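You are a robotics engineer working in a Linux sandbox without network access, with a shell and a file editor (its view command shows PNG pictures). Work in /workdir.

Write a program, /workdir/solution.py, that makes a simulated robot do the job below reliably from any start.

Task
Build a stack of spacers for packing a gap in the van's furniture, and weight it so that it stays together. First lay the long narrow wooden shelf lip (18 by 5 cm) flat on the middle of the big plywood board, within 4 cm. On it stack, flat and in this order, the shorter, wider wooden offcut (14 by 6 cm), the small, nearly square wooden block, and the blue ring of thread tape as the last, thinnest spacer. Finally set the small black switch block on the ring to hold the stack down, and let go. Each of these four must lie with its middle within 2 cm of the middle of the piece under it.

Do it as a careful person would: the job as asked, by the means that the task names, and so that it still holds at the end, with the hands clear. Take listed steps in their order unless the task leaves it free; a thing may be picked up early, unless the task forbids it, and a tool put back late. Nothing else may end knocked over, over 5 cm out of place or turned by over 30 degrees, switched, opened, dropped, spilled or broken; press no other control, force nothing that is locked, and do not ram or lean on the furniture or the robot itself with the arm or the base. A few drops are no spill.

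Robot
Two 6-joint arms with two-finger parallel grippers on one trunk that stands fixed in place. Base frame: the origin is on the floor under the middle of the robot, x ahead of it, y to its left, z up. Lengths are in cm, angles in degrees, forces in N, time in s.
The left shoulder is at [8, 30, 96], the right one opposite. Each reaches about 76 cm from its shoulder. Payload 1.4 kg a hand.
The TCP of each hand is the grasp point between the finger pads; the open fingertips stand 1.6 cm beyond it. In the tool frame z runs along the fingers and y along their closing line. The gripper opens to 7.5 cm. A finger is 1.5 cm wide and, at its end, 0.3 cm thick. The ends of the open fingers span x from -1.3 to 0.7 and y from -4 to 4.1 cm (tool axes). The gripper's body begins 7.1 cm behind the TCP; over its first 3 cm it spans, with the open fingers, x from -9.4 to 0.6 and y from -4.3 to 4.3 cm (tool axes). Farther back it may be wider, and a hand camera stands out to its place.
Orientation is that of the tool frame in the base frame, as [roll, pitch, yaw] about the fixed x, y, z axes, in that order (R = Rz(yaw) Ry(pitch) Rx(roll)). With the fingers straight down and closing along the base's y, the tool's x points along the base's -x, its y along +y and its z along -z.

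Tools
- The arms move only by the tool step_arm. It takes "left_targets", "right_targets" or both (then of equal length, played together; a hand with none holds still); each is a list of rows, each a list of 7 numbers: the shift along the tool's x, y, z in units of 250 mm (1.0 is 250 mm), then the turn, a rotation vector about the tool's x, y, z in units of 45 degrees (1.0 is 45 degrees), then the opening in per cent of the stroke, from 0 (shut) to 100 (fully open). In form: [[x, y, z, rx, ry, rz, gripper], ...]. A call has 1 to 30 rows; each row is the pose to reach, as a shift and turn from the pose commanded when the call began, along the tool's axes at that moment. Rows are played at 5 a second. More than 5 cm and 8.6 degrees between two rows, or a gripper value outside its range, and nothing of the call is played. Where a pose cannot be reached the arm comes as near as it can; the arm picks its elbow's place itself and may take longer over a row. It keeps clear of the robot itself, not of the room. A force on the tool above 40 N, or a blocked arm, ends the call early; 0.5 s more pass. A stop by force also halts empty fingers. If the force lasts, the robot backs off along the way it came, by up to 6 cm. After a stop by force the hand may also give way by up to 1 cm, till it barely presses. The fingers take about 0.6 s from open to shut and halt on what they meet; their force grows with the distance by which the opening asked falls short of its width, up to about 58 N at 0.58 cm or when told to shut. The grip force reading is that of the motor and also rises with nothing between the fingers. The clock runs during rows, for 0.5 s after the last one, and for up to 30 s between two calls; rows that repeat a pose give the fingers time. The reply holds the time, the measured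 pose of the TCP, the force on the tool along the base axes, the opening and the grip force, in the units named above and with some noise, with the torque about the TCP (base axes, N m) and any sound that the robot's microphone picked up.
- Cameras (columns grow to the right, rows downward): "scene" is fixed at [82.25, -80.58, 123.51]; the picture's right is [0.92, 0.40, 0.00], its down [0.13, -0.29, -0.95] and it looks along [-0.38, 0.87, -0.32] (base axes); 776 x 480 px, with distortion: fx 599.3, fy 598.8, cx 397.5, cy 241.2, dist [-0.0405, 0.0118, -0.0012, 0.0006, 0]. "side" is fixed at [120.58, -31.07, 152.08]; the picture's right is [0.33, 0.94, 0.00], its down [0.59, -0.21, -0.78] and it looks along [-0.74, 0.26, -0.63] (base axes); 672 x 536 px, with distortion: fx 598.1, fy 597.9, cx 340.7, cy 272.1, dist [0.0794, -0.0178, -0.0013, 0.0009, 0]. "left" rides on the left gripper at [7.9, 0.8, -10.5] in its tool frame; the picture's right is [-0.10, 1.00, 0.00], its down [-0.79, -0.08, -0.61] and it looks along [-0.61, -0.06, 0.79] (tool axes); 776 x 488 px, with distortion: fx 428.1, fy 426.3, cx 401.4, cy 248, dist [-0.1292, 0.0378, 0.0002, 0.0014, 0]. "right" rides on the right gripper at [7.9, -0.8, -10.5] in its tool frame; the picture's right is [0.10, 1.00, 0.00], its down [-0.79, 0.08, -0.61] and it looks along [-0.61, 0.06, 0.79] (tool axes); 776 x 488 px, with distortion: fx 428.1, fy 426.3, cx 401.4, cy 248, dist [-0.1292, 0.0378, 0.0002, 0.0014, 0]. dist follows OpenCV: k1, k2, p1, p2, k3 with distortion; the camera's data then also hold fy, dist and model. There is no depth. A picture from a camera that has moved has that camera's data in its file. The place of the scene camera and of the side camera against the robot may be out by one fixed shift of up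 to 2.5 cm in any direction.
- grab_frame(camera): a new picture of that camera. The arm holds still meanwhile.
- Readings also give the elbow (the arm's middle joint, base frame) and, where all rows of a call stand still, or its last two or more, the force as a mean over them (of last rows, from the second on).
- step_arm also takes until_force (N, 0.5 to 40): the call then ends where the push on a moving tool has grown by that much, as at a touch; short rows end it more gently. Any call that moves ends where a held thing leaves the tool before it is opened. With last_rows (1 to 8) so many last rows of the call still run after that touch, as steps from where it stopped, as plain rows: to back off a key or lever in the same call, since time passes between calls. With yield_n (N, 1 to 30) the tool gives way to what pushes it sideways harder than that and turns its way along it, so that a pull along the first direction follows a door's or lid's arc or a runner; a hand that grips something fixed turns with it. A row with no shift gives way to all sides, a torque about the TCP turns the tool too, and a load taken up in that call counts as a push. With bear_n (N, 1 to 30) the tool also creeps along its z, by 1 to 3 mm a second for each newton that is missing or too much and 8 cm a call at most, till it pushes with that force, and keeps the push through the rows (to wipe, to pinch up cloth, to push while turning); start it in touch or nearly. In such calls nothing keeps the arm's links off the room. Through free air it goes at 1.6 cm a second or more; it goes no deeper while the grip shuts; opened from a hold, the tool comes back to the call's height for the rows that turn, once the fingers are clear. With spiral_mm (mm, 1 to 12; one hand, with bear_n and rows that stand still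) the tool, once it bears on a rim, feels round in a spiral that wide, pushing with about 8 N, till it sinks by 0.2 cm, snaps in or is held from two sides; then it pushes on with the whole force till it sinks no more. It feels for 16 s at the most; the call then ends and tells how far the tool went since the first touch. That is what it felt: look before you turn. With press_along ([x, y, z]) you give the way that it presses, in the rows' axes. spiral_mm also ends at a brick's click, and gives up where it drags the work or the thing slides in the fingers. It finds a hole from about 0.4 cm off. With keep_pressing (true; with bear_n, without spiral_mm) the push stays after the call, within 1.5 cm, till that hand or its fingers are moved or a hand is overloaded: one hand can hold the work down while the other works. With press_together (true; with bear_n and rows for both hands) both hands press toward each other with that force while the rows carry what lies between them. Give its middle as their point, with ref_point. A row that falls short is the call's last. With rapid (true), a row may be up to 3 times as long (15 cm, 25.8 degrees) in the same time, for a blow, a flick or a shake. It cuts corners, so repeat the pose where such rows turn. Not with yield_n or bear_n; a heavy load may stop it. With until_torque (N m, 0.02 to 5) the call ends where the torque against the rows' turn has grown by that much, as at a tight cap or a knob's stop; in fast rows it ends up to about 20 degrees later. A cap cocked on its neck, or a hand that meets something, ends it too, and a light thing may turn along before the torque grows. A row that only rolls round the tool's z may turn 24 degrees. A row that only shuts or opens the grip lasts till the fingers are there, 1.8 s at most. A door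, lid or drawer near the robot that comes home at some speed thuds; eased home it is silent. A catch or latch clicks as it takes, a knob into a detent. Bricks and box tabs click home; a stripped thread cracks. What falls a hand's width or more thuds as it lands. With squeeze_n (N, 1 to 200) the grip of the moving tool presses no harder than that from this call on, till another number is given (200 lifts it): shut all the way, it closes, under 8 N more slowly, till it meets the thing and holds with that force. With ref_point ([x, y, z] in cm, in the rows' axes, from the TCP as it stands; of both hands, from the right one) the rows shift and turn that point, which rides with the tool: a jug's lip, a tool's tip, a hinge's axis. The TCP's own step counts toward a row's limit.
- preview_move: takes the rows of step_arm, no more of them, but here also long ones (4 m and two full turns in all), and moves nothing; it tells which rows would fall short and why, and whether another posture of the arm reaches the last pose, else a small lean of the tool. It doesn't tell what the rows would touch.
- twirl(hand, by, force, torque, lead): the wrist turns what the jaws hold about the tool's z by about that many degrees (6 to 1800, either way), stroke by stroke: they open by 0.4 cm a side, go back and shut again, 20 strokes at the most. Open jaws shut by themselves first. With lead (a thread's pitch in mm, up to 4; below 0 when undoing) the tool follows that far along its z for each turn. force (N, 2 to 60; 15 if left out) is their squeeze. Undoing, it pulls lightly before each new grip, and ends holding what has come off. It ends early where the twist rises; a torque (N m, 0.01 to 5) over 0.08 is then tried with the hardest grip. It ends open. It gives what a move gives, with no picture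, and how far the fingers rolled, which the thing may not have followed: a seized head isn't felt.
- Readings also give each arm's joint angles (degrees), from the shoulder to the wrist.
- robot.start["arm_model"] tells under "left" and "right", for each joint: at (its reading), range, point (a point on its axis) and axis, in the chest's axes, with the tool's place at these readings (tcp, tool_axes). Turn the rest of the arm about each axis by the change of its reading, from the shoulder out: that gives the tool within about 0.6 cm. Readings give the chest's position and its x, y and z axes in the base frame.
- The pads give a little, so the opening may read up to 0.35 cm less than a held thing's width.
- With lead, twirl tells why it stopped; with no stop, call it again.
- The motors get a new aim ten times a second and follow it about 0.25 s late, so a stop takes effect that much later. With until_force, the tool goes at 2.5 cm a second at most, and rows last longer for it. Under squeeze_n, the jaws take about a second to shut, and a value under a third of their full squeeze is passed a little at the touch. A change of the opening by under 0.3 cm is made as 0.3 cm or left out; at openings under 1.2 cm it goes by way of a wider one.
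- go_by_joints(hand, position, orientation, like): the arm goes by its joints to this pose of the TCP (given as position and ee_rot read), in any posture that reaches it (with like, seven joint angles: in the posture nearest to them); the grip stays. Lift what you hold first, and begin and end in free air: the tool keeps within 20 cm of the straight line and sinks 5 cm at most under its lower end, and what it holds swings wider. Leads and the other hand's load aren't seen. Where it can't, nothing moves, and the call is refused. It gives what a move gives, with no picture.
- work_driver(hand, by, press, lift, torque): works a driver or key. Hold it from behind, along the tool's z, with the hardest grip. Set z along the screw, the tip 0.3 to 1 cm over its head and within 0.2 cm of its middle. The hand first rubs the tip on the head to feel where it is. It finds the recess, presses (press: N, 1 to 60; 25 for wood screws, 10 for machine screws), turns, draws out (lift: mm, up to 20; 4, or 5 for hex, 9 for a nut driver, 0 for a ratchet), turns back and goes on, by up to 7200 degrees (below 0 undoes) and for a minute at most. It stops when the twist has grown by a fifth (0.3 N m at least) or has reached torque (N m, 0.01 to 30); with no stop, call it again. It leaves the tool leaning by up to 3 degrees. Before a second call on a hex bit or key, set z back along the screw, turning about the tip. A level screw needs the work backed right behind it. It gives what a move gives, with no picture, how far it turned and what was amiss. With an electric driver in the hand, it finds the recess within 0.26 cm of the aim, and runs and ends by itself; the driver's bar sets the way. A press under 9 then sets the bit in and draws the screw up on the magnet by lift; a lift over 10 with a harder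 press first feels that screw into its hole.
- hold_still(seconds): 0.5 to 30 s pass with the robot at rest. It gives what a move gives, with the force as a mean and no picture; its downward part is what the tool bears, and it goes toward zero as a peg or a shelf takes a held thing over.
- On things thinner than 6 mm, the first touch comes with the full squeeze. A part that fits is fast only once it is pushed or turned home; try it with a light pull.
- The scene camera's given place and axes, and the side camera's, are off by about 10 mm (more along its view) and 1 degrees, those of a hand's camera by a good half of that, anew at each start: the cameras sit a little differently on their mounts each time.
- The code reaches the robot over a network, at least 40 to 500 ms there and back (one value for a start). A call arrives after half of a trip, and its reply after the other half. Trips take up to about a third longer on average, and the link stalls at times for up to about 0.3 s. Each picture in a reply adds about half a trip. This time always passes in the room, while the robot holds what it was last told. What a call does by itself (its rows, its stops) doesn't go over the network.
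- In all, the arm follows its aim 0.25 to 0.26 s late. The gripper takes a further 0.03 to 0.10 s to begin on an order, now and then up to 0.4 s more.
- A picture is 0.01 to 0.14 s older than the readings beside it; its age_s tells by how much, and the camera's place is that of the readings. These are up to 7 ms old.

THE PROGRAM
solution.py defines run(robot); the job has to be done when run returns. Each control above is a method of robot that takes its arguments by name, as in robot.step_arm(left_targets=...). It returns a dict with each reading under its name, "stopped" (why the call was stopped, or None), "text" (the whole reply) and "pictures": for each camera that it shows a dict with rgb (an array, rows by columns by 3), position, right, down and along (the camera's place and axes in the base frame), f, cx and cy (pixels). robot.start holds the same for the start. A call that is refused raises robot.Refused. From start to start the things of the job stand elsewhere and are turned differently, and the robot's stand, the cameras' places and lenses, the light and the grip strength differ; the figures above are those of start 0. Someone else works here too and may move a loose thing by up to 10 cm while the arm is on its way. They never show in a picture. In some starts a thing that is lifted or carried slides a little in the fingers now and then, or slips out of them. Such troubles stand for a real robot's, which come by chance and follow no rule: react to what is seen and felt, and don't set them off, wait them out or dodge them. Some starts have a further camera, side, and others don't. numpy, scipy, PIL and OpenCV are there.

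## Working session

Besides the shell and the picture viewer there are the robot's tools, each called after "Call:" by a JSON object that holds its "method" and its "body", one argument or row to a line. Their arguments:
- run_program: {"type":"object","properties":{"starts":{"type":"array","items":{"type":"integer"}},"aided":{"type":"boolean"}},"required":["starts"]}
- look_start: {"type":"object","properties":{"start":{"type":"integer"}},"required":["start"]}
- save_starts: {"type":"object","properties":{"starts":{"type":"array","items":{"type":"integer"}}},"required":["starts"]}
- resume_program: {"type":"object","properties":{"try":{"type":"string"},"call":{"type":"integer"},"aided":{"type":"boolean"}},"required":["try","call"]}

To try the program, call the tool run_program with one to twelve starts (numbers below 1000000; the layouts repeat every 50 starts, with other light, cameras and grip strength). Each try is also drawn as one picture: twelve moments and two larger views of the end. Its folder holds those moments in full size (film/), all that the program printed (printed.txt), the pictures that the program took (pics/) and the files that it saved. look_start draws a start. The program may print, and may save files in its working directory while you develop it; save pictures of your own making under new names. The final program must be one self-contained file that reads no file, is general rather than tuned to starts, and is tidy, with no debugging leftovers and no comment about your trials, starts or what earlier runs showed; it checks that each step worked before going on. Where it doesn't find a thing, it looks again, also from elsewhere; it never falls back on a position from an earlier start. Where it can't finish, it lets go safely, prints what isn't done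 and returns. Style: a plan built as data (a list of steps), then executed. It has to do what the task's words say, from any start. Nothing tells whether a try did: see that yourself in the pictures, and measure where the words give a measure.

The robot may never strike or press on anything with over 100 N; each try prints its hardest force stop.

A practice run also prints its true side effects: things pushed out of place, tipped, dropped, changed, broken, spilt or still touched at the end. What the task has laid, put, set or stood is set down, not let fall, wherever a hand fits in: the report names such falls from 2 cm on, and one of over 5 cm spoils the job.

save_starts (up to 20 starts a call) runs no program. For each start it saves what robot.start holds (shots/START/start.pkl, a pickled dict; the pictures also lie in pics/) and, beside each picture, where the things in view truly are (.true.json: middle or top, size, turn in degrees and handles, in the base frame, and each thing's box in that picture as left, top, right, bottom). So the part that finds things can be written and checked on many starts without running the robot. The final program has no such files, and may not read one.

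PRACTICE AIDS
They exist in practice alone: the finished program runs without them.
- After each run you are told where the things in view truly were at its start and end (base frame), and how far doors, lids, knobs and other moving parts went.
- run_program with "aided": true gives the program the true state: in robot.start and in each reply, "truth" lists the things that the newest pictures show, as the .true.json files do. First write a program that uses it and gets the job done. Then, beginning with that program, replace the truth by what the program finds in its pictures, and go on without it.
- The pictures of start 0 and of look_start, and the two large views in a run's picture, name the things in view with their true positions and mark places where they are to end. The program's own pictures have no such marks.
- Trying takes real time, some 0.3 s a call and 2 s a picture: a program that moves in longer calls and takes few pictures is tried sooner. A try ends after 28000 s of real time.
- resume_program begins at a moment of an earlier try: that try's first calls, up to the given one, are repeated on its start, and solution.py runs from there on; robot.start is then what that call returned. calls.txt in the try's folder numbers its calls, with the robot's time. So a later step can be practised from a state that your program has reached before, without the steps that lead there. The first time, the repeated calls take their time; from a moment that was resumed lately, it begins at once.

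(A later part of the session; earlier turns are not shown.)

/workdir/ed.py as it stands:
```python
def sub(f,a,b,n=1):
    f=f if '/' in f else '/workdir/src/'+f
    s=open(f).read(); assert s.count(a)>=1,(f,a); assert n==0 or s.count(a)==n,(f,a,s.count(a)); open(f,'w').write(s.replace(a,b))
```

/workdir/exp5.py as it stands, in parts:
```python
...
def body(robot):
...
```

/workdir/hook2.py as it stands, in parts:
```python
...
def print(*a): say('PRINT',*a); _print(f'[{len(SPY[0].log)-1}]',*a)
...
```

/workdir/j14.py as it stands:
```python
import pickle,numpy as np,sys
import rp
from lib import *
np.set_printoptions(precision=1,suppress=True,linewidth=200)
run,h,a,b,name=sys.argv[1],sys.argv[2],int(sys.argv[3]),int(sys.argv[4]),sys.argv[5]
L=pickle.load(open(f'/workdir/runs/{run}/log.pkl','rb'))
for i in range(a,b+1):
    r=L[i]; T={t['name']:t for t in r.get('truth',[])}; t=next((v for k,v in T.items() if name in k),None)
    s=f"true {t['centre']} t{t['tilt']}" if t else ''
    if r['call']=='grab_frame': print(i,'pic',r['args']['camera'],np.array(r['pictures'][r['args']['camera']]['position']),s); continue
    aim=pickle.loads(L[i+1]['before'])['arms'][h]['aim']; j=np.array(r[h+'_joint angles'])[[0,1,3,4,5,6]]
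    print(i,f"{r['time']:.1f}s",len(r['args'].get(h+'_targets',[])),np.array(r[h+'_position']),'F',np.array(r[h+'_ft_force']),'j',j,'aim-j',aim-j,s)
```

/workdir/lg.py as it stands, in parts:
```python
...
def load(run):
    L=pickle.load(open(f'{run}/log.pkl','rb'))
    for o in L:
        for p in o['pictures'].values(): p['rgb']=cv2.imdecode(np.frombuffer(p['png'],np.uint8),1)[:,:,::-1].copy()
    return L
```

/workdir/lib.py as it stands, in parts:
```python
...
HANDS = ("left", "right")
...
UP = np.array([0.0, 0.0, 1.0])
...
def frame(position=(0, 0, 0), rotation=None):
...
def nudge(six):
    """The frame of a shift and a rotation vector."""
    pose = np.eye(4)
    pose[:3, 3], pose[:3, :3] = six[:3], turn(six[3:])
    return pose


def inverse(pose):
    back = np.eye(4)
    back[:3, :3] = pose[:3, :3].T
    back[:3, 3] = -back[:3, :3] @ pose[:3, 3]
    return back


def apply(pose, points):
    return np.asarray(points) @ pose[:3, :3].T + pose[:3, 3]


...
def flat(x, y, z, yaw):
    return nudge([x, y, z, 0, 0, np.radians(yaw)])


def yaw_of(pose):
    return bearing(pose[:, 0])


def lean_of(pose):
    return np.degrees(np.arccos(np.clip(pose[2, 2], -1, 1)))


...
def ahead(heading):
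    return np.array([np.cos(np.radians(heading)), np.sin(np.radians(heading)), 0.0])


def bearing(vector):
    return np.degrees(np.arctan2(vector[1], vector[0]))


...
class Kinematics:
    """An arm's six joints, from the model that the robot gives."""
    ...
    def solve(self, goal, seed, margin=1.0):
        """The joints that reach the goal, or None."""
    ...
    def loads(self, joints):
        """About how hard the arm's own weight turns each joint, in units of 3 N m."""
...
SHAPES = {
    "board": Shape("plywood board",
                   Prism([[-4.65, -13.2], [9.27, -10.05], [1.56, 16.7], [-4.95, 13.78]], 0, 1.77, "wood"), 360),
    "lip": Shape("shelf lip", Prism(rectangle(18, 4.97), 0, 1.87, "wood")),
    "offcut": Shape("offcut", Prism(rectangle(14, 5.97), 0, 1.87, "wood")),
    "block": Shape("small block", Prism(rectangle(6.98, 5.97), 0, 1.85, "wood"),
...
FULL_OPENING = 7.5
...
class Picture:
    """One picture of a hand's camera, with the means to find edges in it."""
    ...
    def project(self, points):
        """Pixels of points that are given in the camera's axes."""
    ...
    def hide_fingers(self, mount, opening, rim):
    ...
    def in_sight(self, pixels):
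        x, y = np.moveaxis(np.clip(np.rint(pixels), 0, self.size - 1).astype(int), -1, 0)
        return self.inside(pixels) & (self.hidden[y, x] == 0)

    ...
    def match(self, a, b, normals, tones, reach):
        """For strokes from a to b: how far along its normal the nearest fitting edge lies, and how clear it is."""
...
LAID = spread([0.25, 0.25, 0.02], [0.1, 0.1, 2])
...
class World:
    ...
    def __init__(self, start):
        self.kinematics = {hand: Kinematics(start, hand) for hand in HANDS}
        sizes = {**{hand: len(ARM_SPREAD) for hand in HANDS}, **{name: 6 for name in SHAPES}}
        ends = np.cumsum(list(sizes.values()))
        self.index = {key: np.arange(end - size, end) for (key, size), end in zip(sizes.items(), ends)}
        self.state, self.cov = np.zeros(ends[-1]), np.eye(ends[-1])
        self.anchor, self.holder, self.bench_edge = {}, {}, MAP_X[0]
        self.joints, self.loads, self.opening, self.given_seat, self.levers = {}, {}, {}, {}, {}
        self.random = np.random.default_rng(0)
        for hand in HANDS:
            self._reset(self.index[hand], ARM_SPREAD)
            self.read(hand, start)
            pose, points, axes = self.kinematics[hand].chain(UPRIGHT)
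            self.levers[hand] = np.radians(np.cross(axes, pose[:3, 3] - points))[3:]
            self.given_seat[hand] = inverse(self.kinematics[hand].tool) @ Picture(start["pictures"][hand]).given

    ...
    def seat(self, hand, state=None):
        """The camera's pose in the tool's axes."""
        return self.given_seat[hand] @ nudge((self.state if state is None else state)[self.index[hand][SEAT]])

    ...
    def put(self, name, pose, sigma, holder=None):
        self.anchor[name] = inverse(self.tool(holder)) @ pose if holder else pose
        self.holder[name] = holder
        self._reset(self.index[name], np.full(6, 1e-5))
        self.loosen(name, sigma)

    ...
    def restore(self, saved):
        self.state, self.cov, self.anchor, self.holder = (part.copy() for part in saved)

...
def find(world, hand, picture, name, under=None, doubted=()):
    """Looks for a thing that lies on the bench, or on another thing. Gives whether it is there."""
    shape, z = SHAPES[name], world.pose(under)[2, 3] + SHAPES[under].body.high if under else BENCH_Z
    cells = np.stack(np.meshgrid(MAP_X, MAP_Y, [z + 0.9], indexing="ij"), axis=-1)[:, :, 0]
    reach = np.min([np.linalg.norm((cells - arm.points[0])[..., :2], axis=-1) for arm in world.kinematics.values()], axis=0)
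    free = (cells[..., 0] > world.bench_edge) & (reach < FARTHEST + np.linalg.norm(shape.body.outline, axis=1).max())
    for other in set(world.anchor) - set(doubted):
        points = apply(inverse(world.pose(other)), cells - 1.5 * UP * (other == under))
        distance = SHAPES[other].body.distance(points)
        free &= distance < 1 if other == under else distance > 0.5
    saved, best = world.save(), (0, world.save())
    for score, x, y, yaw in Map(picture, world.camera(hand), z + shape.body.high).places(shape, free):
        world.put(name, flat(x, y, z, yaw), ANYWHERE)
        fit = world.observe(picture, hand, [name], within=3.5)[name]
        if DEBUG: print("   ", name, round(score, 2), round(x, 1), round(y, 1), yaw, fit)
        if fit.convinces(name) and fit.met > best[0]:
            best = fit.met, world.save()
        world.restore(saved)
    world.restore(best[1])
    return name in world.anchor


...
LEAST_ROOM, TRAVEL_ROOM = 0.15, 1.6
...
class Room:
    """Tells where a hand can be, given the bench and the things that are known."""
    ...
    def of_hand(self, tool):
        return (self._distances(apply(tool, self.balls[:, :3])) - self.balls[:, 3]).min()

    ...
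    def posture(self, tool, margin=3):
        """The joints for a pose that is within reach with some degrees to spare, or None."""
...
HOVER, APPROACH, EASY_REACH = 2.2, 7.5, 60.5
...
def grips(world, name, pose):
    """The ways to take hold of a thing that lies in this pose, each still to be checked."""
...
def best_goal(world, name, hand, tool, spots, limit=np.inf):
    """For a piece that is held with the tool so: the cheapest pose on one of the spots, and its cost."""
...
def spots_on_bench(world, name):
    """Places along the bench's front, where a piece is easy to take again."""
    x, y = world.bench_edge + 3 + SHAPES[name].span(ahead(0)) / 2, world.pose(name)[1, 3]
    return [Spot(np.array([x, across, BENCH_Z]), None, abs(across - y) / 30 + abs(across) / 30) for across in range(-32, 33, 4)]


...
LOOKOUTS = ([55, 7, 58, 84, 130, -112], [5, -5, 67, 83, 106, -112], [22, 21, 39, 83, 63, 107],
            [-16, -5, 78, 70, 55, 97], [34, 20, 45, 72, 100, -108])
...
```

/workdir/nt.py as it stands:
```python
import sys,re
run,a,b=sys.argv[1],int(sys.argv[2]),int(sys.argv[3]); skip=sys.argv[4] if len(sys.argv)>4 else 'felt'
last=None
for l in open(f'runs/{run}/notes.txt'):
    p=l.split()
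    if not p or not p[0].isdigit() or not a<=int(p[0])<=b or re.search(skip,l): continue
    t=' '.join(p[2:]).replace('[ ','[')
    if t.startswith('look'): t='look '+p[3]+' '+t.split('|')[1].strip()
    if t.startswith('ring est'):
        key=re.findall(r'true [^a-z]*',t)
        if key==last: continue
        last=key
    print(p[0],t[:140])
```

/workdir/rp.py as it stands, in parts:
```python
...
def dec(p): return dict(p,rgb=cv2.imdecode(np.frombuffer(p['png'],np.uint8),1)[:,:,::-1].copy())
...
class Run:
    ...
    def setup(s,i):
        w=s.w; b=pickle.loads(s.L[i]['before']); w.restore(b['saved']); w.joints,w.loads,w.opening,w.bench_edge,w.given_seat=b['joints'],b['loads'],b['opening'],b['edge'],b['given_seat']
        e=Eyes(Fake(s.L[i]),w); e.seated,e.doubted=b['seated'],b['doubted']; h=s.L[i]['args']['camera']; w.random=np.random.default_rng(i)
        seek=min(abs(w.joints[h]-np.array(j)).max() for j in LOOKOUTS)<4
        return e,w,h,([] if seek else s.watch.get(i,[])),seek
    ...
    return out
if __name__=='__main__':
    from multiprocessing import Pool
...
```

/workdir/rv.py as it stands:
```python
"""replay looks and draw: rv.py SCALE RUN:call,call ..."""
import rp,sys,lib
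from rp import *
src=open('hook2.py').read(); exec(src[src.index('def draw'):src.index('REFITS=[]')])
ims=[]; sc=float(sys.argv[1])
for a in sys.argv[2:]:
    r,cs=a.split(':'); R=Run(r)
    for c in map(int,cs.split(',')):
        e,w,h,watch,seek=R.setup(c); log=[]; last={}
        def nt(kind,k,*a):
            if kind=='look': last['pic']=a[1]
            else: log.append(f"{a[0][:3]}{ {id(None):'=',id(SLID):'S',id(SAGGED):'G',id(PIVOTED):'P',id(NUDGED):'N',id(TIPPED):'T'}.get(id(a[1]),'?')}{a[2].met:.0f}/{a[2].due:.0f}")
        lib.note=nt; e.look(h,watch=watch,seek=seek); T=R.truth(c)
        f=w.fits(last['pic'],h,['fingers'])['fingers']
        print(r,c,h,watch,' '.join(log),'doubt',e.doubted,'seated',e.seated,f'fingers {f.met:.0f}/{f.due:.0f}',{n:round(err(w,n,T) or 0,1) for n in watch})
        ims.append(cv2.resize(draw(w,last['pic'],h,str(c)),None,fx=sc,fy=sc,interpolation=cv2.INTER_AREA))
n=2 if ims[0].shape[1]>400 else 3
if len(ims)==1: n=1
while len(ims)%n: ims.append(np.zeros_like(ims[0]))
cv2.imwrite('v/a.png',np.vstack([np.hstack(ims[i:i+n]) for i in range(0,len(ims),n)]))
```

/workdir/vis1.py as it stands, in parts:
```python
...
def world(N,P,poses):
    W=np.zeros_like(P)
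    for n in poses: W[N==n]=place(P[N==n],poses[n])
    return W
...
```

```bash
cd /workdir && python3 nt.py 025_start20 0 70 'felt' | cut -c1-130 | head -50; OMP_NUM_THREADS=1 python3 j14.py 025_start20 left 14 38 lip 2>&1 | cut -c1-170
```

```text
3 look l 
6 look r 
9 look l 
14 look r 
19 look l lip=68/69
19 PRINT Trouble: the shelf lip has been moved
22 look l lip=61/70 N67/70
24 STOPPED stopped in row 19 (left hand): the force on the tool passed its limit at 40 N (the readings are from after the stop); t
24 PRINT Trouble: the left arm was stopped: stopped in row 19 (left hand): the force on the tool passed its limit at 40 N (the rea
25 STOPPED stopped in row 3 (left hand): the force on the tool passed its limit at 40 N (the readings are from after the stop); th
25 PRINT Trouble: the left arm was stopped: stopped in row 3 (left hand): the force on the tool passed its limit at 40 N (the read
28 look l lip=62/63
31 STOPPED stopped in row 2 (left hand): the force on the tool passed its limit at 40 N (the readings are from after the stop); th
31 PRINT Trouble: the left arm was stopped: stopped in row 2 (left hand): the force on the tool passed its limit at 40 N (the read
35 look l lip=64/66
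37 STOPPED stopped in row 19 (left hand): the force on the tool passed its limit at 40 N (the readings are from after the stop); t
37 PRINT Trouble: the left arm was stopped: stopped in row 19 (left hand): the force on the tool passed its limit at 40 N (the rea
41 look l lip=44/45
59 look l 
62 look l lip=56/58
14 pic right [ 34.5 -10.8 136.6] true [63.8, 29.1, 90.9] t0
15 53.9s 0 [ 37.1  36.1 105.4] F [3.  1.1 0.9] j [-10.7   6.9  79.6  77.7  87.9 -10.6] aim-j [-0.2 -0.4 -0.2  0.1 -0.3  0.1] true [63.8, 29.1, 90.9] t0
16 55.2s 0 [ 37.1  36.1 105.4] F [ 2.3 -0.1  1.1] j [-10.7   6.9  79.6  77.7  87.9 -10.6] aim-j [-0.2 -0.4 -0.2  0.1 -0.3  0.1] true [63.8, 29.1, 90.9] t0
17 57.8s 9 [ 59.4  35.  100.8] F [-7.4 -0.7 -2.8] j [-5.7 31.2 65.8 40.8 88.7 -0.8] aim-j [ 0.3  0.7 -0.  -0.4  0.4  0.2] true [63.8, 29.1, 90.9] t0
18 58.9s 2 [ 59.2  35.  100.4] F [0.9 0.2 2.3] j [-5.7 31.3 66.2 40.8 88.7 -0.8] aim-j [0.3 0.6 0.2 0.2 0.4 0.3] true [63.8, 29.1, 90.9] t0
19 pic left [ 46.4  34.9 103. ] true [63.8, 29.1, 90.9] t0
20 63.5s 2 [ 59.6  36.6 100.8] F [-1.8 -1.9 -3.5] j [-8.  31.4 65.9 39.7 86.5 -1.6] aim-j [-0.2 -1.  -0.1 -0.6 -0.2 -0.2] true [63.8, 29.1, 90.9] t0
21 64.6s 2 [ 59.6  36.7 101. ] F [7.3 0.1 2.3] j [-8.  31.1 66.4 39.  86.6 -1.5] aim-j [-0.2 -0.8 -0.1  0.1  0.3  0.2] true [63.8, 29.1, 90.9] t0
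22 pic left [ 46.7  36.5 103.1] true [63.8, 29.1, 90.9] t0
23 71.3s 3 [ 59.6  36.7 101. ] F [ 3.1  0.2 -0.2] j [-8.1 31.  66.5 39.  86.7 -1.4] aim-j [-0.1 -0.7 -0.2  0.1  0.2  0.1] true [63.8, 29.1, 90.9] t0
24 76.1s 19 [ 66.9  37.4 100.1] F [-3.  -0.5 -4.2] j [-7.7 53.4 31.4 49.1 86.7 -1.3] aim-j [ 0.   0.2 -0.4  0.3  0.  -0. ] true [63.8, 29.1, 90.9] t0
25 77.7s 3 [66.3 37.3 98.3] F [10.6  1.4  3.4] j [-7.7 54.5 31.8 50.7 86.7 -1.3] aim-j [ 0.   0.2 -0.2  0.2 -0.  -0. ] true [63.8, 29.1, 90.9] t0
26 83.1s 9 [ 59.7  36.9 102.6] F [7.2 0.7 3.5] j [-8.3 29.9 65.5 39.3 86.5 -1.5] aim-j [-0.2  0.6  0.3  0.  -0.1 -0.3] true [63.8, 29.1, 90.9] t0
27 84.2s 2 [ 59.8  37.  102.8] F [2.9 0.8 4. ] j [-8.3 29.9 65.2 39.  86.8 -1.5] aim-j [-0.2  1.7  0.6  0.8  0.1 -0.3] true [63.8, 29.1, 90.9] t0
28 pic left [ 46.7  36.8 104.3] true [63.8, 29.1, 90.9] t0
29 90.6s 3 [ 59.5  37.1 101.7] F [ 1.9 -0.5  0.5] j [-8.3 30.1 66.8 38.5 87.  -1.7] aim-j [-0.2  1.5 -1.   1.3 -0.1 -0.1] true [63.8, 29.1, 90.9] t0
30 95.3s 20 [ 66.6  37.6 100.7] F [-13.5  -2.6  -4.3] j [-8.  53.7 29.3 51.  86.8 -1.1] aim-j [-0.   5.1 -6.7  4.8 -0.4 -0. ] true [63.8, 29.1, 90.9] t0
31 96.5s 6 [65.7 37.4 97.3] F [8.7 1.5 1.9] j [-7.9 55.2 31.7 52.5 86.8 -1.2] aim-j [-0.   0.  -0.1  0.  -0.1 -0. ] true [63.8, 29.1, 90.9] t0
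32 98.2s 3 [65.8 37.5 97.7] F [10.5  1.2  2.5] j [-7.9 54.5 32.6 51.3 86.8 -1.2] aim-j [-0.   0.7 -1.   1.2 -0.1 -0. ] true [63.8, 29.1, 90.9] t0
33 103.2s 8 [ 59.7  37.  102.2] F [9.3 0.9 2.2] j [-8.4 30.6 64.8 39.8 86.4 -1.4] aim-j [-0.2  0.3  1.  -0.4 -0.1 -0.4] true [63.8, 29.1, 90.9] t0
34 104.3s 2 [ 59.9  37.  102.1] F [3.2 0.1 2.3] j [-8.4 30.4 65.8 38.3 86.5 -1.6] aim-j [-0.2  1.9  0.2  1.1  0.3 -0.3] true [63.8, 29.1, 90.9] t0
35 pic left [ 46.8  36.8 103.6] true [63.8, 29.1, 90.9] t0
36 110.8s 3 [ 59.6  37.1 101.4] F [-2.1 -0.5 -0.2] j [-8.4 30.4 66.9 38.3 86.7 -1.6] aim-j [-0.2  1.9 -0.9  1.1  0.1 -0.3] true [63.8, 29.1, 90.9] t0
37 116.3s 19 [66.1 37.7 98.1] F [ 3.2  0.6 -3.9] j [-8.1 54.1 32.8 50.4 86.8 -1.2] aim-j [-0.   0.1 -0.2  0.1  0.  -0.1] true [63.8, 29.1, 90.9] t0
38 118.1s 3 [ 66.7  37.7 101.4] F [10.4  1.5  3.8] j [-8.  51.2 33.4 47.8 86.9 -1.3] aim-j [-0.1  3.  -0.8  2.7 -0.1  0. ] true [63.8, 29.1, 90.9] t0
```

View /workdir/runs/025_start20/film.png

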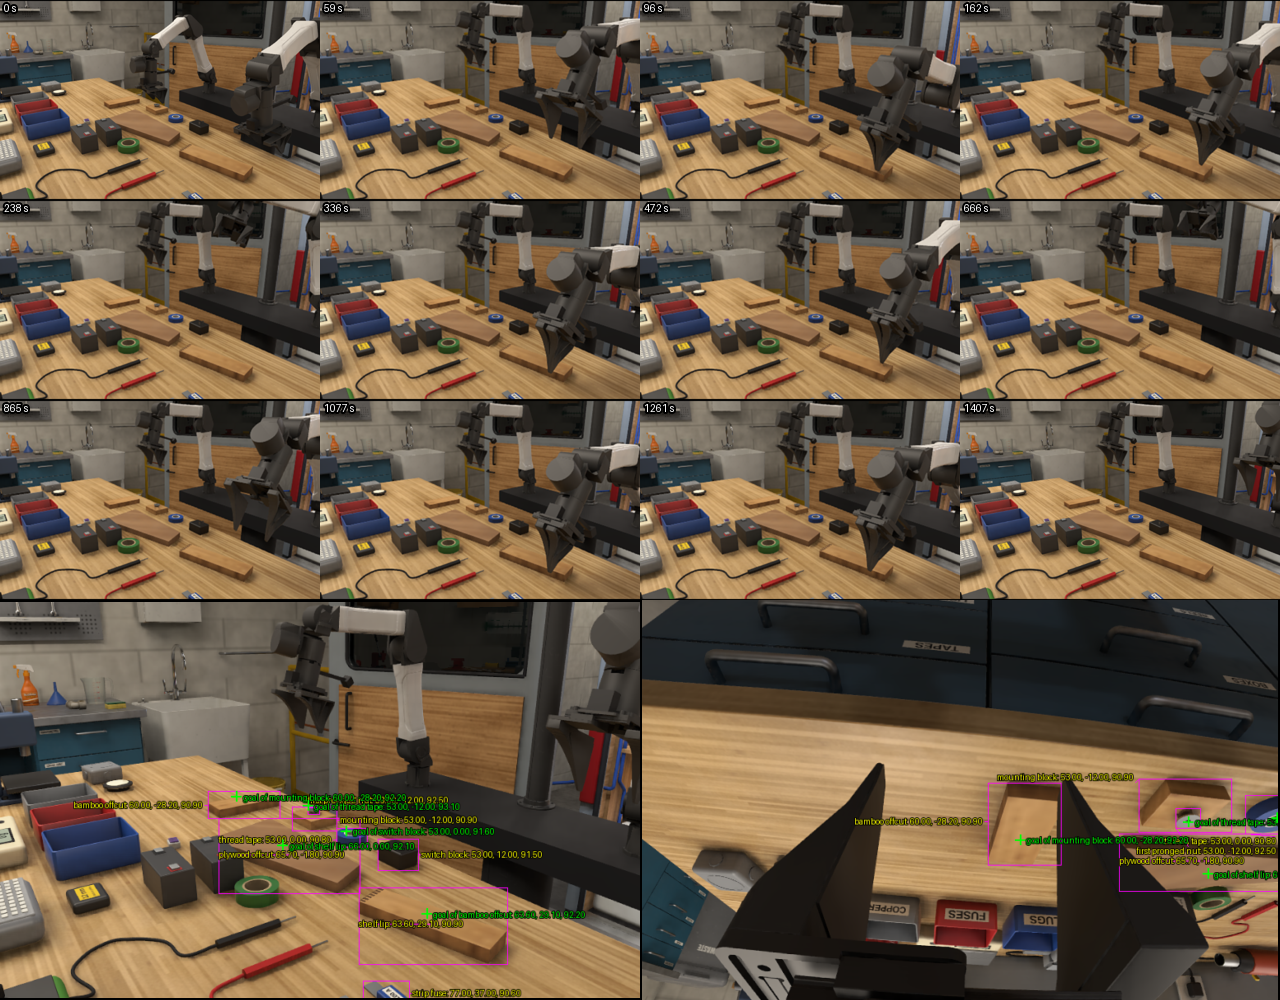

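```bash
cd /workdir && cat > d4.py <<'E'
import rp,sys,pickle
from lib import *
np.set_printoptions(precision=1,suppress=True,linewidth=200)
L=pickle.load(open(f'runs/{sys.argv[1]}/log.pkl','rb')); h=sys.argv[2]; K=Kinematics(L[0],h)
for i in map(int,sys.argv[3].split(',')):
    r=L[i]; a=pickle.loads(r['before'])['arms'][h]; j=a['aim']; out=[]
    for row in r['args'][h+'_targets']:
        p=a['command']@nudge(np.r_[np.array(row[:3])*25,np.radians(np.array(row[3:6])*45)]); j2=K.solve(p,j,-5); j=j if j2 is None else j2; out.append(f'{j[1]:.1f}/{j[2]:.1f}/{j[3]:.1f}')
    print(i,' '.join(out)); print('   lag',a['lag'][1],a['lag'][-1]); print('   ',[l for l in r['text'].split('\n') if 'reach' in l or 'stop' in l or 'short' in l or 'sound' in l][:3], np.array(r[h+'_joint angles']))
E
OMP_NUM_THREADS=1 python3 d4.py 025_start20 left 24,25,30,31,37,65,66,67 | cut -c1-420;  OMP_NUM_THREADS=1 python3 j14.py 025_start20 left 62 74 lip 2>&1 | cut -c1-170; OMP_NUM_THREADS=1 python3 j14.py 023_start20 left 17 30 lip 2>&1 | cut -c1-170
```

```text
24 33.3/63.7/39.9 35.2/61.1/40.6 36.6/59.1/41.2 37.9/57.2/41.7 39.3/55.2/42.3 40.8/52.9/43.1 42.3/50.6/43.9 43.8/48.3/44.7 45.1/46.1/45.5 46.5/43.9/46.4 47.8/41.7/47.2 49.2/39.5/48.1 50.5/37.1/49.1 51.9/34.7/50.1 53.2/32.3/51.2 54.6/30.0/52.2 55.9/27.6/53.3 57.2/25.2/54.3 57.2/25.2/54.3
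   lag [0.2 0.5 0.2 0.2 0.3 0.2] [-0.2 -0.7 -0.2 -0.3 -0.2 -0.2]
    ['stops so far: 1, the hardest at 40 N', 'stopped in row 19 (left hand): the force on the tool passed its limit at 40 N (the readings are from after the stop); the commanded pose is now the measured one'] [-7.7 53.4  0.  31.4 49.1 86.7 -1.3]
25 53.6/31.0/49.4 53.6/31.0/49.4 53.6/31.0/49.4
   lag [0.2 0.5 0.2 0.2 0.3 0.2] [-0.2 -0.7 -0.2 -0.3 -0.2 -0.2]
    ['stops so far: 2, the hardest at 40 N', 'stopped in row 3 (left hand): the force on the tool passed its limit at 40 N (the readings are from after the stop); the commanded pose is now the measured one'] [-7.7 54.5  0.  31.8 50.7 86.7 -1.3]
30 32.1/65.0/39.3 33.5/63.2/39.8 34.8/61.4/40.2 36.2/59.4/40.9 37.6/57.4/41.5 39.1/55.4/42.1 40.7/53.0/43.0 42.3/50.6/43.9 43.9/48.2/44.7 45.3/45.9/45.6 46.8/43.6/46.6 48.2/41.3/47.5 49.7/38.9/48.4 51.2/36.2/49.6 52.7/33.5/50.9 54.3/30.8/52.1 55.8/28.0/53.3 57.3/25.3/54.5 58.8/22.6/55.7 58.8/22.6/55.7
   lag [0.2 0.8 0.3 0.4 0.3 0.2] [-0.2 -0.3 -0.2 -0.2 -0.2 -0.3]
    ['stops so far: 2, the hardest at 40 N'] [-8.  53.7  0.  29.3 51.  86.8 -1.1]
31 57.0/26.4/53.2 55.1/30.1/50.6 55.3/30.8/50.3 55.6/31.3/50.0 55.9/31.8/49.7 55.9/31.8/49.7
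   lag [0.1 1.1 0.3 0.8 0.3 0.1] [-0.2 -0.3 -0.6 -0.2 -0.2 -0.3]
    ['stops so far: 3, the hardest at 40 N', 'stopped in row 2 (left hand): the force on the tool passed its limit at 40 N (the readings are from after the stop); the commanded pose is now the measured one'] [-7.9 55.2  0.  31.7 52.5 86.8 -1.2]
37 33.6/63.6/39.8 35.6/61.0/40.5 37.0/59.0/41.2 38.4/57.0/41.8 39.8/55.0/42.5 41.4/52.6/43.3 43.0/50.2/44.2 44.5/47.9/45.0 46.0/45.6/45.9 47.4/43.3/46.8 48.8/41.0/47.8 50.2/38.7/48.7 51.7/36.0/49.9 53.2/33.3/51.1 54.7/30.7/52.3 56.2/28.0/53.4 57.6/25.4/54.6 59.1/22.7/55.8 59.1/22.7/55.8
   lag [0.1 1.3 0.4 0.8 0.3 0.1] [-0.2 -0.2 -0.6  0.  -0.2 -0.3]
    ['stops so far: 4, the hardest at 40 N', 'stopped in row 19 (left hand): the force on the tool passed its limit at 40 N (the readings are from after the stop); the commanded pose is now the measured one'] [-8.1 54.1  0.  32.8 50.4 86.8 -1.2]
65 53.7/30.5/49.8 53.9/31.2/49.6 54.1/31.8/49.5 54.3/32.5/49.4 54.6/32.9/49.3 54.9/33.4/49.2 55.2/33.7/49.2 55.6/34.1/49.2 55.6/34.1/49.2
   lag [-0.3  2.1 -0.2  2.  -0.1  0.2] [-0.5  0.4 -1.8  0.7 -0.5 -0.7]
    ['stops so far: 4, the hardest at 40 N'] [-8.  51.5  0.  35.  46.  87.1 -0.3]
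66 54.0/33.1/48.5 54.5/32.9/49.2 55.0/32.7/49.8 55.6/32.5/50.4 55.6/32.5/50.4
   lag [-0.3  2.1 -0.4  2.  -0.1  0.2] [-0.5  0.4 -1.8  0.8 -0.5 -0.7]
    ['stops so far: 4, the hardest at 40 N'] [-8.  50.7  0.  34.8 46.3 87.2 -0.8]
67 53.5/32.5/49.0 54.1/32.5/49.4 54.9/32.6/49.9 55.6/32.4/50.4 55.6/32.4/50.4
   lag [-0.2  2.1 -0.4  2.  -0.1  0.2] [-0.5  0.4 -1.8  0.8 -0.5 -0.6]
    ['stops so far: 4, the hardest at 40 N'] [-7.9 50.8  0.  34.4 46.8 87.3 -0.5]
62 pic left [ 46.8  36.5 104.4] true [63.8, 29.1, 90.9] t0
63 194.6s 3 [ 59.7  36.9 103.2] F [ 0.7 -0.5  1.4] j [-8.3 28.3 67.5 36.9 86.8 -0.2] aim-j [-0.2  4.2 -2.2  4.   0.1 -0. ] true [63.8, 29.1, 90.9] t0
64 198.9s 18 [ 66.8  37.6 103. ] F [-8.7 -0.7 -2.9] j [-7.9 51.7 29.6 49.5 87.1 -0.8] aim-j [-0.3  6.4 -4.3  5.6 -0.1 -0.3] true [63.8, 29.1, 90.9] t0
65 201.5s 9 [ 67.   37.8 100.5] F [3.7 0.4 1.8] j [-8.  51.5 35.  46.  87.1 -0.3] aim-j [-0.2  4.1 -1.   3.2 -0.   0.2] true [63.8, 29.1, 90.9] t0
66 203.3s 5 [ 66.8  37.8 101.4] F [-9.9 -2.3 -4. ] j [-8.  50.7 34.8 46.3 87.2 -0.8] aim-j [-0.1  4.9 -2.3  4.1 -0.1 -0.3] true [63.8, 29.1, 90.9] t0
67 205.0s 5 [ 66.8  37.7 101.4] F [-8.7 -1.8 -2.2] j [-7.9 50.8 34.4 46.8 87.3 -0.5] aim-j [-0.2  4.8 -2.   3.6 -0.1  0.3] true [63.8, 29.1, 90.9] t0
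68 206.8s 5 [ 66.8  37.7 101.5] F [-12.6  -2.   -5.2] j [-8.  50.2 35.4 46.  87.  -0.4] aim-j [-0.1  5.4 -3.   4.4 -0.2  0.2] true [63.8, 29.1, 90.9] t0
69 210.4s 14 [67.3 37.7 97.2] F [2.2 0.1 2.2] j [-7.9 49.3 46.7 36.3 87.1 -0.3] aim-j [-0.1  3.3  0.7  2.3 -0.   0.1] true [63.8, 29.1, 90.9] t0
70 212.2s 5 [66.8 37.7 96.5] F [-8.6 -1.  -1. ] j [-7.9 49.3 47.3 37.5 87.1 -0.9] aim-j [-0.1  3.3  0.5  2.4  0.  -0.1] true [63.8, 29.1, 90.9] t0
71 213.7s 3 [66.8 37.5 96.4] F [-6.6 -1.3  0.3] j [-7.8 49.5 47.1 37.6 87.2 -0.4] aim-j [-0.2  3.1  0.8  2.3  0.   0.2] true [63.8, 29.1, 90.9] t0
72 215.0s 3 [66.8 37.6 96.2] F [-5.1 -1.9 -0.9] j [-7.9 49.6 47.3 37.5 87.2 -0.4] aim-j [-0.1  3.   0.8  2.4  0.   0.2] true [63.8, 29.1, 90.9] t0
73 221.8s 30 [62.7 37.1 96.4] F [7.  1.  1.2] j [-7.9 35.7 71.2 26.2 87.3 -0.3] aim-j [-0.1  2.1 -0.1  2.9 -0.1  0.2] true [63.8, 29.1, 90.9] t0
74 225.8s 16 [60.  35.9 96.2] F [5.3 2.2 1. ] j [-6.9 28.7 82.7 21.5 87.9  0.5] aim-j [ 0.1  2.  -0.3  3.4  0.   0.3] true [63.8, 29.1, 90.9] t0
17 57.8s 0 [ 37.1  36.6 105.9] F [-1.3 -0.9 -1.6] j [-12.5   3.1  83.2  73.2  86.8  -8.6] aim-j [-0.1  0.5 -0.4  0.3 -0.2  0.1] true [63.8, 29.1, 90.9] t0
18 60.3s 8 [ 59.9  36.1 101.2] F [-5.4 -0.3 -0.4] j [-7.  31.2 65.8 39.  88.3  0.6] aim-j [ 0.1  0.6 -0.3  0.1  0.1  0.1] true [63.8, 29.1, 90.9] t0
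19 61.5s 2 [ 59.8  36.  101.1] F [-2.3  0.  -2.9] j [-7.  31.1 66.  39.2 88.1  0.4] aim-j [ 0.1 -0.5 -0.5  0.4 -0.3 -0.2] true [63.8, 29.1, 90.9] t0
20 pic left [ 46.8  35.5 103.2] true [63.8, 29.1, 90.9] t0
21 68.2s 3 [ 59.8  36.  101.2] F [3.6 0.9 1. ] j [-7.  31.1 66.  39.2 88.1  0.5] aim-j [ 0.1 -0.5 -0.5  0.4 -0.3 -0.3] true [63.8, 29.1, 90.9] t0
22 70.2s 6 [ 67.   37.  100.6] F [-11.8  -2.2  -3.7] j [-7.1 54.5 28.3 51.  87.9  0.1] aim-j [-0.3  2.5 -2.2  2.4 -0.5 -0.1] true [63.8, 29.1, 90.9] t0
23 72.0s 5 [66.2 36.9 97.9] F [-6.8 -1.5 -4. ] j [-7.3 53.4 34.7 49.2 87.5  0.2] aim-j [-0.1  0.  -0.9 -0.8 -0.2  0.2] true [63.8, 29.1, 90.9] t0
24 73.1s 2 [66.8 37.  97.6] F [-4.8 -1.2 -1.4] j [-7.3 54.  34.9 47.3 87.6  0. ] aim-j [-0.1  1.  -2.1  1.   0.3 -0. ] true [63.8, 29.1, 90.9] t0
25 74.3s 2 [66.6 37.1 99.5] F [-9.3 -1.4 -2.8] j [-7.3 53.  32.9 49.  87.8  0. ] aim-j [-0.1  0.6 -0.4  0.3  0.1  0.3] true [63.8, 29.1, 90.9] t0
26 75.7s 3 [66.6 36.8 98.1] F [-14.5  -1.4  -4.6] j [-7.1 53.9 34.  48.3 87.6  0.3] aim-j [ 0.   1.  -0.5  0.3 -0.2  0.1] true [63.8, 29.1, 90.9] t0
27 77.8s 7 [66.9 37.  94.4] F [12.9  1.6  3.1] j [-7.3 52.  45.8 38.5 87.4  0.3] aim-j [-0.2 -1.3  1.3 -0.5 -0.  -0.2] true [63.8, 29.1, 90.9] t0
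28 79.0s 2 [66.6 37.  94.2] F [12.2  0.2  1.1] j [-7.2 51.3 47.4 37.9 87.6  0.2] aim-j [ 0.1 -0.8  0.  -0.1  0.3 -0.2] true [63.8, 29.1, 90.9] t0
29 80.2s 2 [66.9 36.8 95.2] F [9.9 1.6 1.4] j [-7.1 51.  46.3 38.2 87.6  0.3] aim-j [-0.  -0.6  0.1  0.3  0.3 -0.3] true [63.8, 29.1, 90.9] t0
30 81.3s 2 [66.6 37.1 94.4] F [ 4.5 -0.1 -1.4] j [-7.4 51.  47.8 37.6 87.6  0. ] aim-j [-0.  -0.6 -0.4  0.3  0.3 -0. ] true [63.8, 29.1, 90.9] t0
```

```bash
cd /workdir && python3 - <<'E'
import pickle,re,glob,collections
L=pickle.load(open('runs/025_start20/log.pkl','rb'))
print(L[30]['text'][:1500]); print([k for k in L[30]])
C=collections.Counter()
for d in glob.glob('runs/025*'):
    L=pickle.load(open(d+'/log.pkl','rb'))
    for i,r in enumerate(L):
        if r['call']=='step_arm':
            for l in r['text'].split('\n'):
                k=re.sub(r'[-\d.]+','#',l)[:110]
                if not re.match(r'(left|right|time|chest|truth|stops)',k): C[k]+=1
print(C.most_common(12))
E
```

```text
time: 95.3
left_position: [66.59, 37.61, 100.73]
left_ee_rot: [-177.9, 46.0, -173.6]
left_ft_force: [-13.5, -2.6, -4.3]
left_wrist_torque: [0.03, -0.11, -0.01]
left_opening: 0.0
left_grip_force: 2.9
left_joint angles: [-8.0, 53.7, 0.0, 29.3, 51.0, 86.8, -1.1]
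left_elbow: [28.99, 33.2, 111.6]
right_position: [37.23, -35.82, 104.9]
right_ee_rot: [179.8, 14.9, -179.6]
right_ft_force: [0.1, 0.0, -0.5]
right_wrist_torque: [-0.02, 0.04, 0.0]
right_opening: 7.5
right_grip_force: 0.1
right_joint angles: [-10.7, 8.1, 0.0, 79.3, 78.0, 87.0, -10.7]
right_elbow: [11.61, -31.11, 122.1]
left joints allow a turn about the tool's z of: [120.0, -120.0]
chest position: [0.01, -0.01, 95.99]
chest axes: [[1.0, 0.0, 0.0], [0.0, 1.0, 0.0], [0.0, 0.0, 1.0]]
stops so far: 2, the hardest at 40 N
['stopped', 'text', 'time', 'left_position', 'left_ee_rot', 'left_ft_force', 'left_wrist_torque', 'left_opening', 'left_grip_force', 'left_joint angles', 'left_elbow', 'right_position', 'right_ee_rot', 'right_ft_force', 'right_wrist_torque', 'right_opening', 'right_grip_force', 'right_joint angles', 'right_elbow', "left joints allow a turn about the tool's z of", 'chest position', 'chest axes', 'stops so far', 'truth', 'pictures', 'call', 'args', 'before']
[('stopped in row # (left hand): the force on the tool passed its limit at # N (the readings are from after the s', 4), ('stopped in row # (right hand): the held thing left the tool; the commanded pose is now the measured one', 1)]
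```

```bash
cd /workdir && python3 nt.py 025_start32 175 236 'felt' | cut -c1-130 | head -40; python3 nt.py 025_start34 85 110 'felt' | cut -c1-130; cat > d5.py <<'E'
import rp,sys,time,pickle,collections
from lib import *
np.set_printoptions(precision=1,suppress=True,linewidth=200)
def load(run,i):
    R=rp.Run(run); w=R.w; b=pickle.loads(R.L[i]['before']); w.restore(b['saved']); w.joints,w.loads,w.opening,w.bench_edge,w.given_seat=b['joints'],b['loads'],b['opening'],b['edge'],b['given_seat']; return R,w
def why(w,name,spots):
    pose=w.pose(name); rooms={h:Room(w,h,opening=FULL_OPENING) for h in HANDS}; C=collections.defaultdict(list)
    for g in grips(w,name,pose):
        room,tool=rooms[g.hand],pose@g.tool
        r=min(room.of_hand(tool@frame([0,0,-b])) for b in (0,1.5,3,5))
        k='room' if r<LEAST_ROOM else 'pose' if room.posture(tool) is None else 'appr' if room.posture(tool@frame([0,0,-APPROACH]),margin=5) is None else 'lay' if best_goal(w,name,g.hand,g.tool,spots)[0] is None else 'OK'
        C[g.hand,round(bearing(tool[:,2])),k].append(round(180-lean_of(tool)))
    for k,v in sorted(C.items()): print('  ',k,sorted(set(v)))
if __name__=='__main__':
    R,w=load(sys.argv[1],int(sys.argv[2])); n=sys.argv[3]
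    print({k:(w.pose(k)[:3,3],round(yaw_of(w.pose(k)))) for k in w.anchor},w.bench_edge,w.kinematics['left'].range.tolist())
    if n not in w.anchor: w.put(n,flat(*eval(sys.argv[4])),LAID)
    why(w,n,spots_on_bench(w,n))
E
OMP_NUM_THREADS=1 python3 d5.py 025_start32 233 block 45.2,-17.4,90,91
```

```text
177 look r off=32/37 N32/37 lip=19/19
177 GRIP block right at [48.06 -17.15 90. ] yaw 90 hd 0 tilt 49 short 0.6 edge 42.0
180 look r blo=34/36
180 lineup 7.5 [-0.12 0.1 -0.03] 0.4
183 look r blo=44/47 N43/47
183 lineup 3.2 [-0.02 0.14 -0.01] 0.2
186 look r blo=44/47
186 lineup 3.2 [0.22 -0.17 0.03] 0.5
189 look r blo=43/48 N43/48
189 lineup 3.2 [-0.24 -0.05 -0.04] 0.5
192 look r blo=41/46 N41/45
192 lineup 0 [0.15 0.1 -0.02] 0.1
194 gripped block 6.92 of 6.98
196 STOPPED stopped in row 11 (right hand): the held thing left the tool; the commanded pose is now the measured one
196 PRINT Trouble: the right arm was stopped: stopped in row 11 (right hand): the held thing left the tool; the commanded pose is 
197 PRINT Trouble: the small block has slipped out of the fingers
204 look l 
211 look r 
217 look l 
222 look r 
227 look l 
232 look r 
232 PRINT Trouble: the small block can't be brought to any place
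89 look l 
95 look r 
95 PRINT Trouble: the small block can't be brought to any place
101 look l 
107 look r 
{'board': (array([60.8, -6.9, 90. ]), 0), 'ring': (array([48. , -5.1, 90. ]), 0), 'switch': (array([48. ,  6.9, 90. ]), 90), 'offcut': (array([61.7, -6.9, 93.7]), 22), 'lip': (array([61.7, -6.8, 91.8]), -10)} 42.000000000000036 [[-148.0, 173.0], [-88.0, 118.0], [2.0, 175.0], [-88.0, 88.0], [2.0, 178.0], [-118.0, 118.0]]
   ('left', -89, 'OK') [43, 46]
   ('left', -89, 'pose') [28, 34, 39, 43]
   ('left', -89, 'room') [46, 49, 52, 55, 58, 61, 65]
   ('left', 1, 'OK') [55, 58, 61, 65]
   ('left', 1, 'appr') [52]
   ('left', 1, 'pose') [28, 34, 39, 43, 46, 49, 52]
   ('right', 1, 'OK') [28, 34, 39, 43, 46, 49, 52, 55, 58, 61, 65]
   ('right', 91, 'appr') [28, 34, 39, 43, 46, 49]
   ('right', 91, 'room') [52, 55, 58, 61, 65]
```

```bash
cd /workdir && sed -i 's/{n:round(err(w,n,T) or 0,1) for n in watch})/{n:round(err(w,n,T) or 0,1) for n in watch},{n:(w.pose(n)[:3,3].round(1).tolist(),"%.0f\/%.0f\/%.0f"%tuple(vars(w.fits(last["pic"],h,[n])[n]).values())[::-1]) for n in w.anchor if n not in had})/; s/e,w,h,watch,seek=R.setup(c); log=\[\]/e,w,h,watch,seek=R.setup(c); had=set(w.anchor); log=[]/' rv.py && OMP_NUM_THREADS=1 python3 rv.py 0.62 025_start32:204,211,217,232 025_start34:95,107 | cut -c1-250
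```

```text
025_start32 204 left []  doubt set() seated {'right', 'left'} fingers 26/26 {} {}
025_start32 211 right []  doubt set() seated {'right', 'left'} fingers 29/29 {} {}
025_start32 217 left []  doubt set() seated {'right', 'left'} fingers 25/26 {} {}
025_start32 232 right []  doubt set() seated {'right', 'left'} fingers 29/29 {} {'block': ([67.3, -5.7, 91.8], '5/5/5')}
025_start34 95 right []  doubt set() seated {'right', 'left'} fingers 29/30 {} {'block': ([61.7, 0.4, 91.8], '9/9/9')}
025_start34 107 right []  doubt set() seated {'right', 'left'} fingers 30/30 {} {}
```

View /workdir/v/a.png

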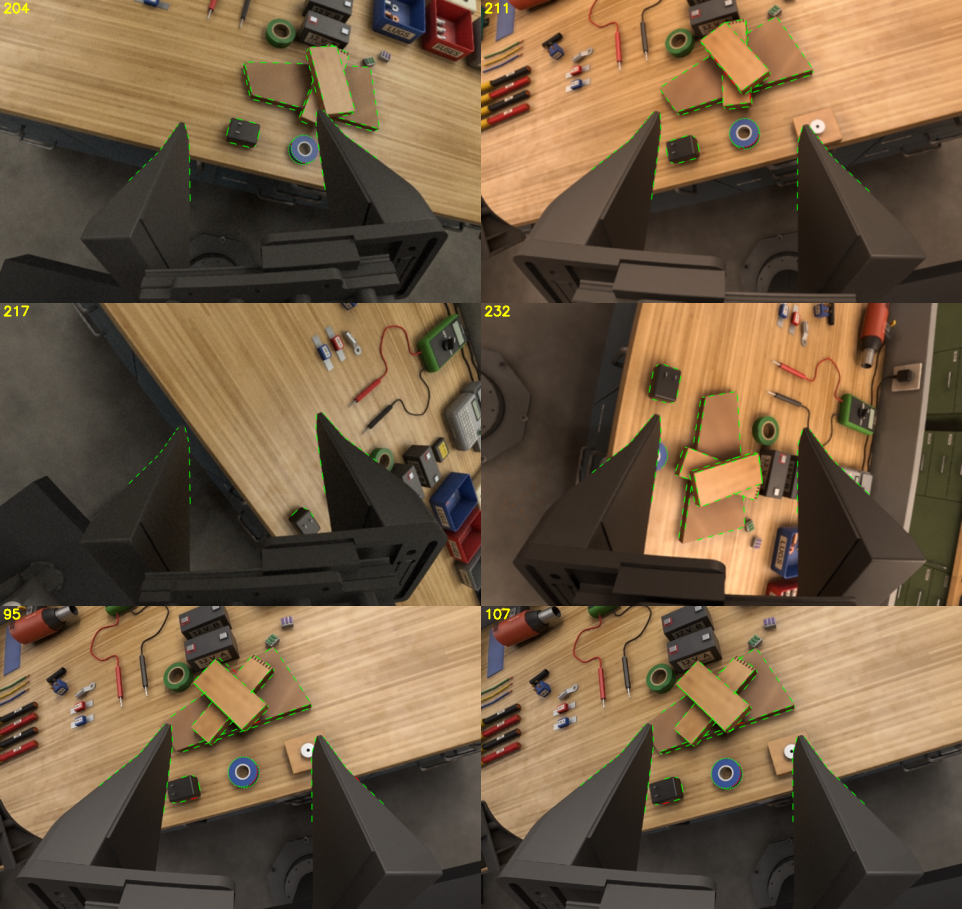

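```bash
cd /workdir && python3 - <<'E'
from ed import sub
sub('src/e_finding.py','''        points = apply(inverse(world.pose(other)), cells - 1.5 * UP * (other == under))
        distance = SHAPES[other].body.distance(points)
        free &= distance < 1 if other == under else distance > 0.5
''','''        distance = SHAPES[other].body.distance(apply(inverse(world.pose(other)), cells) * [1, 1, 0] + 0.5 * UP)
        if other == under:
            free &= distance < 1
        elif not world.holder[other] and world.pose(other)[2, 3] > z - 1:
            free &= distance > shape.body.offsets[:-2].min() - 0.8
''')
E
./build.sh; cat > cov.py <<'E'
import rp,sys,pickle
from lib import *
import lib
R=rp.Run('025_start32'); w=R.w; e,w,h,_,_=R.setup(204)
shots={h:rp.dec(next(r['pictures'][h] for r in R.L if r['call']=='grab_frame' and h in r['pictures'])) for h in HANDS}
pics={}
for h in HANDS:
    p=Picture(shots[h]); p.hide_fingers(w.seat(h),7.5,6); pics[h]=p
xs,ys=np.arange(39,74,2.5),np.arange(45,-46,-3)
def cover(j,h,r=4.5):
    cam=w.tool(h,joints=np.array(j,float))@w.seat(h); g=np.stack(np.meshgrid(xs,ys,[91.5],indexing='ij'),-1)[:,:,0]
    P=apply(inverse(cam),g[:,:,None]+np.array([ahead(a)*r for a in range(0,360,30)]+[np.zeros(3)]))
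    d=np.linalg.norm(g-cam[:3,3],axis=-1); el=np.degrees(np.arcsin((cam[2,3]-91.5)/d))
    return (pics[h].in_sight(pics[h].project(P))&(P[...,2]>3)).all(-1)&(el>35)
def show(LO):
    C=np.array([cover(j,h) for j in LO for h in HANDS]); n=C.sum(0); first=np.where(n>0,C.argmax(0),-1)
    for i,x in list(enumerate(xs))[::-1]:
        ok=[min(np.hypot(x-8,y-s) for s in (30,-30))<67 for y in ys]
        print(f'{x:4.0f}',''.join(str(k) if o else ' ' for k,o in zip(n[i],ok)),'  ',''.join((str(k) if k>=0 else '.') if o else ' ' for k,o in zip(first[i],ok)))
if __name__=='__main__':
    show(LOOKOUTS)
    for j in LOOKOUTS: c=w.tool('left',joints=np.array(j,float))@w.seat('left'); print(j,c[:3,3].round(),c[:3,2].round(2),w.tool('left',joints=np.array(j,float))[:3,3].round())
E
OMP_NUM_THREADS=1 python3 cov.py
```

```text
  72 0013334555565     5554333333221    ..11111111000     0000000000007
  69 123333435555556 655663333333321    611111110000000 000000000000007
  66 1233343555555666665664443333321    6111100000000000000000000000007
  64 2244443555566666666665434433321    1100000000000000000000000000007
  62 3444443455555666655765444444331    0000000000000000011000000000007
  59 2444445455555566555575544444441    0000000000000000111100000000007
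  56 3444455555555454455566543444442    0000000000000000111111000000003
  54 3344453456555444335566333334431    0000000000000000111111110000003
  52 3343333335543322245565333223331    0000000022200000111111111110003
  49 3223333334543222135453333222321    0000000022200000111333111111003
  46 2223333334433222213443222221121    0000000022550000011333311111303
  44 2211233234323222222332222111011    0000000222650000014333311111.33
  42 1211112133332332221122231111011    2000000226650000014433311111.33
  39 1211110012222334221012211110011    200000..66651000114.7337111..33
[55, 7, 58, 84, 130, -112] [ 33.  10. 137.] [ 0.25 -0.11 -0.96] [ 37.   9. 124.]
[5, -5, 67, 83, 106, -112] [ 35.  39. 135.] [ 0.26 -0.29 -0.92] [ 39.  35. 122.]
[22, 21, 39, 83, 63, 107] [ 34.   4. 134.] [ 0.53  0.01 -0.85] [ 42.   3. 122.]
[-16, -5, 78, 70, 55, 97] [ 33.  24. 132.] [ 0.55  0.23 -0.81] [ 41.  26. 120.]
[34, 20, 45, 72, 100, -108] [ 46.  16. 132.] [ 0.13 -0.54 -0.83] [ 49.   9. 121.]
```

```bash
cd /workdir && sed -i 's/^ims=\[\]; sc=/lib.DEBUG=bool(os.environ.get("D")); ims=[]; sc=/' rv.py && D=1 OMP_NUM_THREADS=1 python3 rv.py 0.8 025_start32:222,227 | grep -v search | cut -c1-200;  OMP_NUM_THREADS=1 python3 rv.py 0.8 025_start32:232,222,227 025_start34:95 | cut -c1-200
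```

```text
    block 0.72 45.6 -17.7 90.0 Fit(whole=19.956269451978564, due=19.956269451978564, met=17.165120116786788)
    block 0.51 72.3 -21.3 40.0 Fit(whole=15.478045516307967, due=12.465794214111552, met=5.003296856999398)
    block 0.44 75.0 -23.4 65.0 Fit(whole=16.308703942874164, due=16.308703942874164, met=6.0227700266143955)
    block 0.42 44.7 -12.3 100.0 Fit(whole=19.098196068361606, due=19.098196068361606, met=8.758077598104158)
    block 0.58 58.2 -16.8 90.0 Fit(whole=18.001503167106655, due=14.394591169447354, met=10.566230669196266)
    block 0.4 69.6 -13.2 90.0 Fit(whole=16.41407356694189, due=5.088314537623641, met=4.3207516510081705)
    block 0.52 51.6 -8.1 100.0 Fit(whole=16.936389564795434, due=15.186874135610015, met=6.948313820505895)
025_start32 222 right []  doubt set() seated {'left', 'right'} fingers 26/29 {} {}
    block 0.64 71.7 9.6 175.0 Fit(whole=15.30541062773119, due=12.21416792545152, met=5.772999780439156)
    block 0.47 65.7 8.4 120.0 Fit(whole=14.780425166679269, due=14.780425166679269, met=5.681393789491989)
    block 0.43 69.6 -1.8 115.0 Fit(whole=9.634289540557406, due=9.634289540557406, met=4.0952565817839295)
    block 0.4 73.2 -22.8 110.0 Fit(whole=16.022962840739932, due=16.022962840739932, met=5.880402752286358)
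    block 0.64 58.2 -15.3 10.0 Fit(whole=15.867779428733567, due=15.867779428733567, met=7.742877029134758)
    block 0.62 64.2 -13.8 15.0 Fit(whole=14.480545336690117, due=14.480545336690117, met=6.421190725652467)
    block 0.61 58.5 5.7 15.0 Fit(whole=20.425114433425367, due=20.425114433425367, met=10.345147362922294)
    block 0.56 61.5 -14.4 15.0 Fit(whole=14.213042897440102, due=14.213042897440102, met=5.511293258828939)
    block 0.61 63.3 -5.1 20.0 Fit(whole=20.049877530075836, due=20.049877530075836, met=9.954807845600126)
    block 0.56 57.0 -12.9 5.0 Fit(whole=21.72591982179687, due=21.72591982179687, met=9.169452271804413)
    block 0.51 64.8 -1.5 0.0 Fit(whole=16.691639456021047, due=13.416964987967834, met=5.821762827068351)
    block 0.45 61.2 -11.4 30.0 Fit(whole=20.550903842155048, due=20.550903842155048, met=6.867599004208689)
    block 0.46 66.3 -11.1 25.0 Fit(whole=15.237493278445582, due=15.237493278445582, met=5.441910176419338)
    block 0.45 57.0 -2.7 170.0 Fit(whole=18.308026389590147, due=18.308026389590147, met=11.04665390343125)
025_start32 227 left []  doubt set() seated {'left', 'right'} fingers 24/26 {} {}
025_start32 232 right []  doubt set() seated {'right', 'left'} fingers 29/29 {} {}
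025_start32 222 right []  doubt set() seated {'right', 'left'} fingers 26/29 {} {}
025_start32 227 left []  doubt set() seated {'right', 'left'} fingers 24/26 {} {}
025_start34 95 right []  doubt set() seated {'left', 'right'} fingers 29/30 {} {}
```

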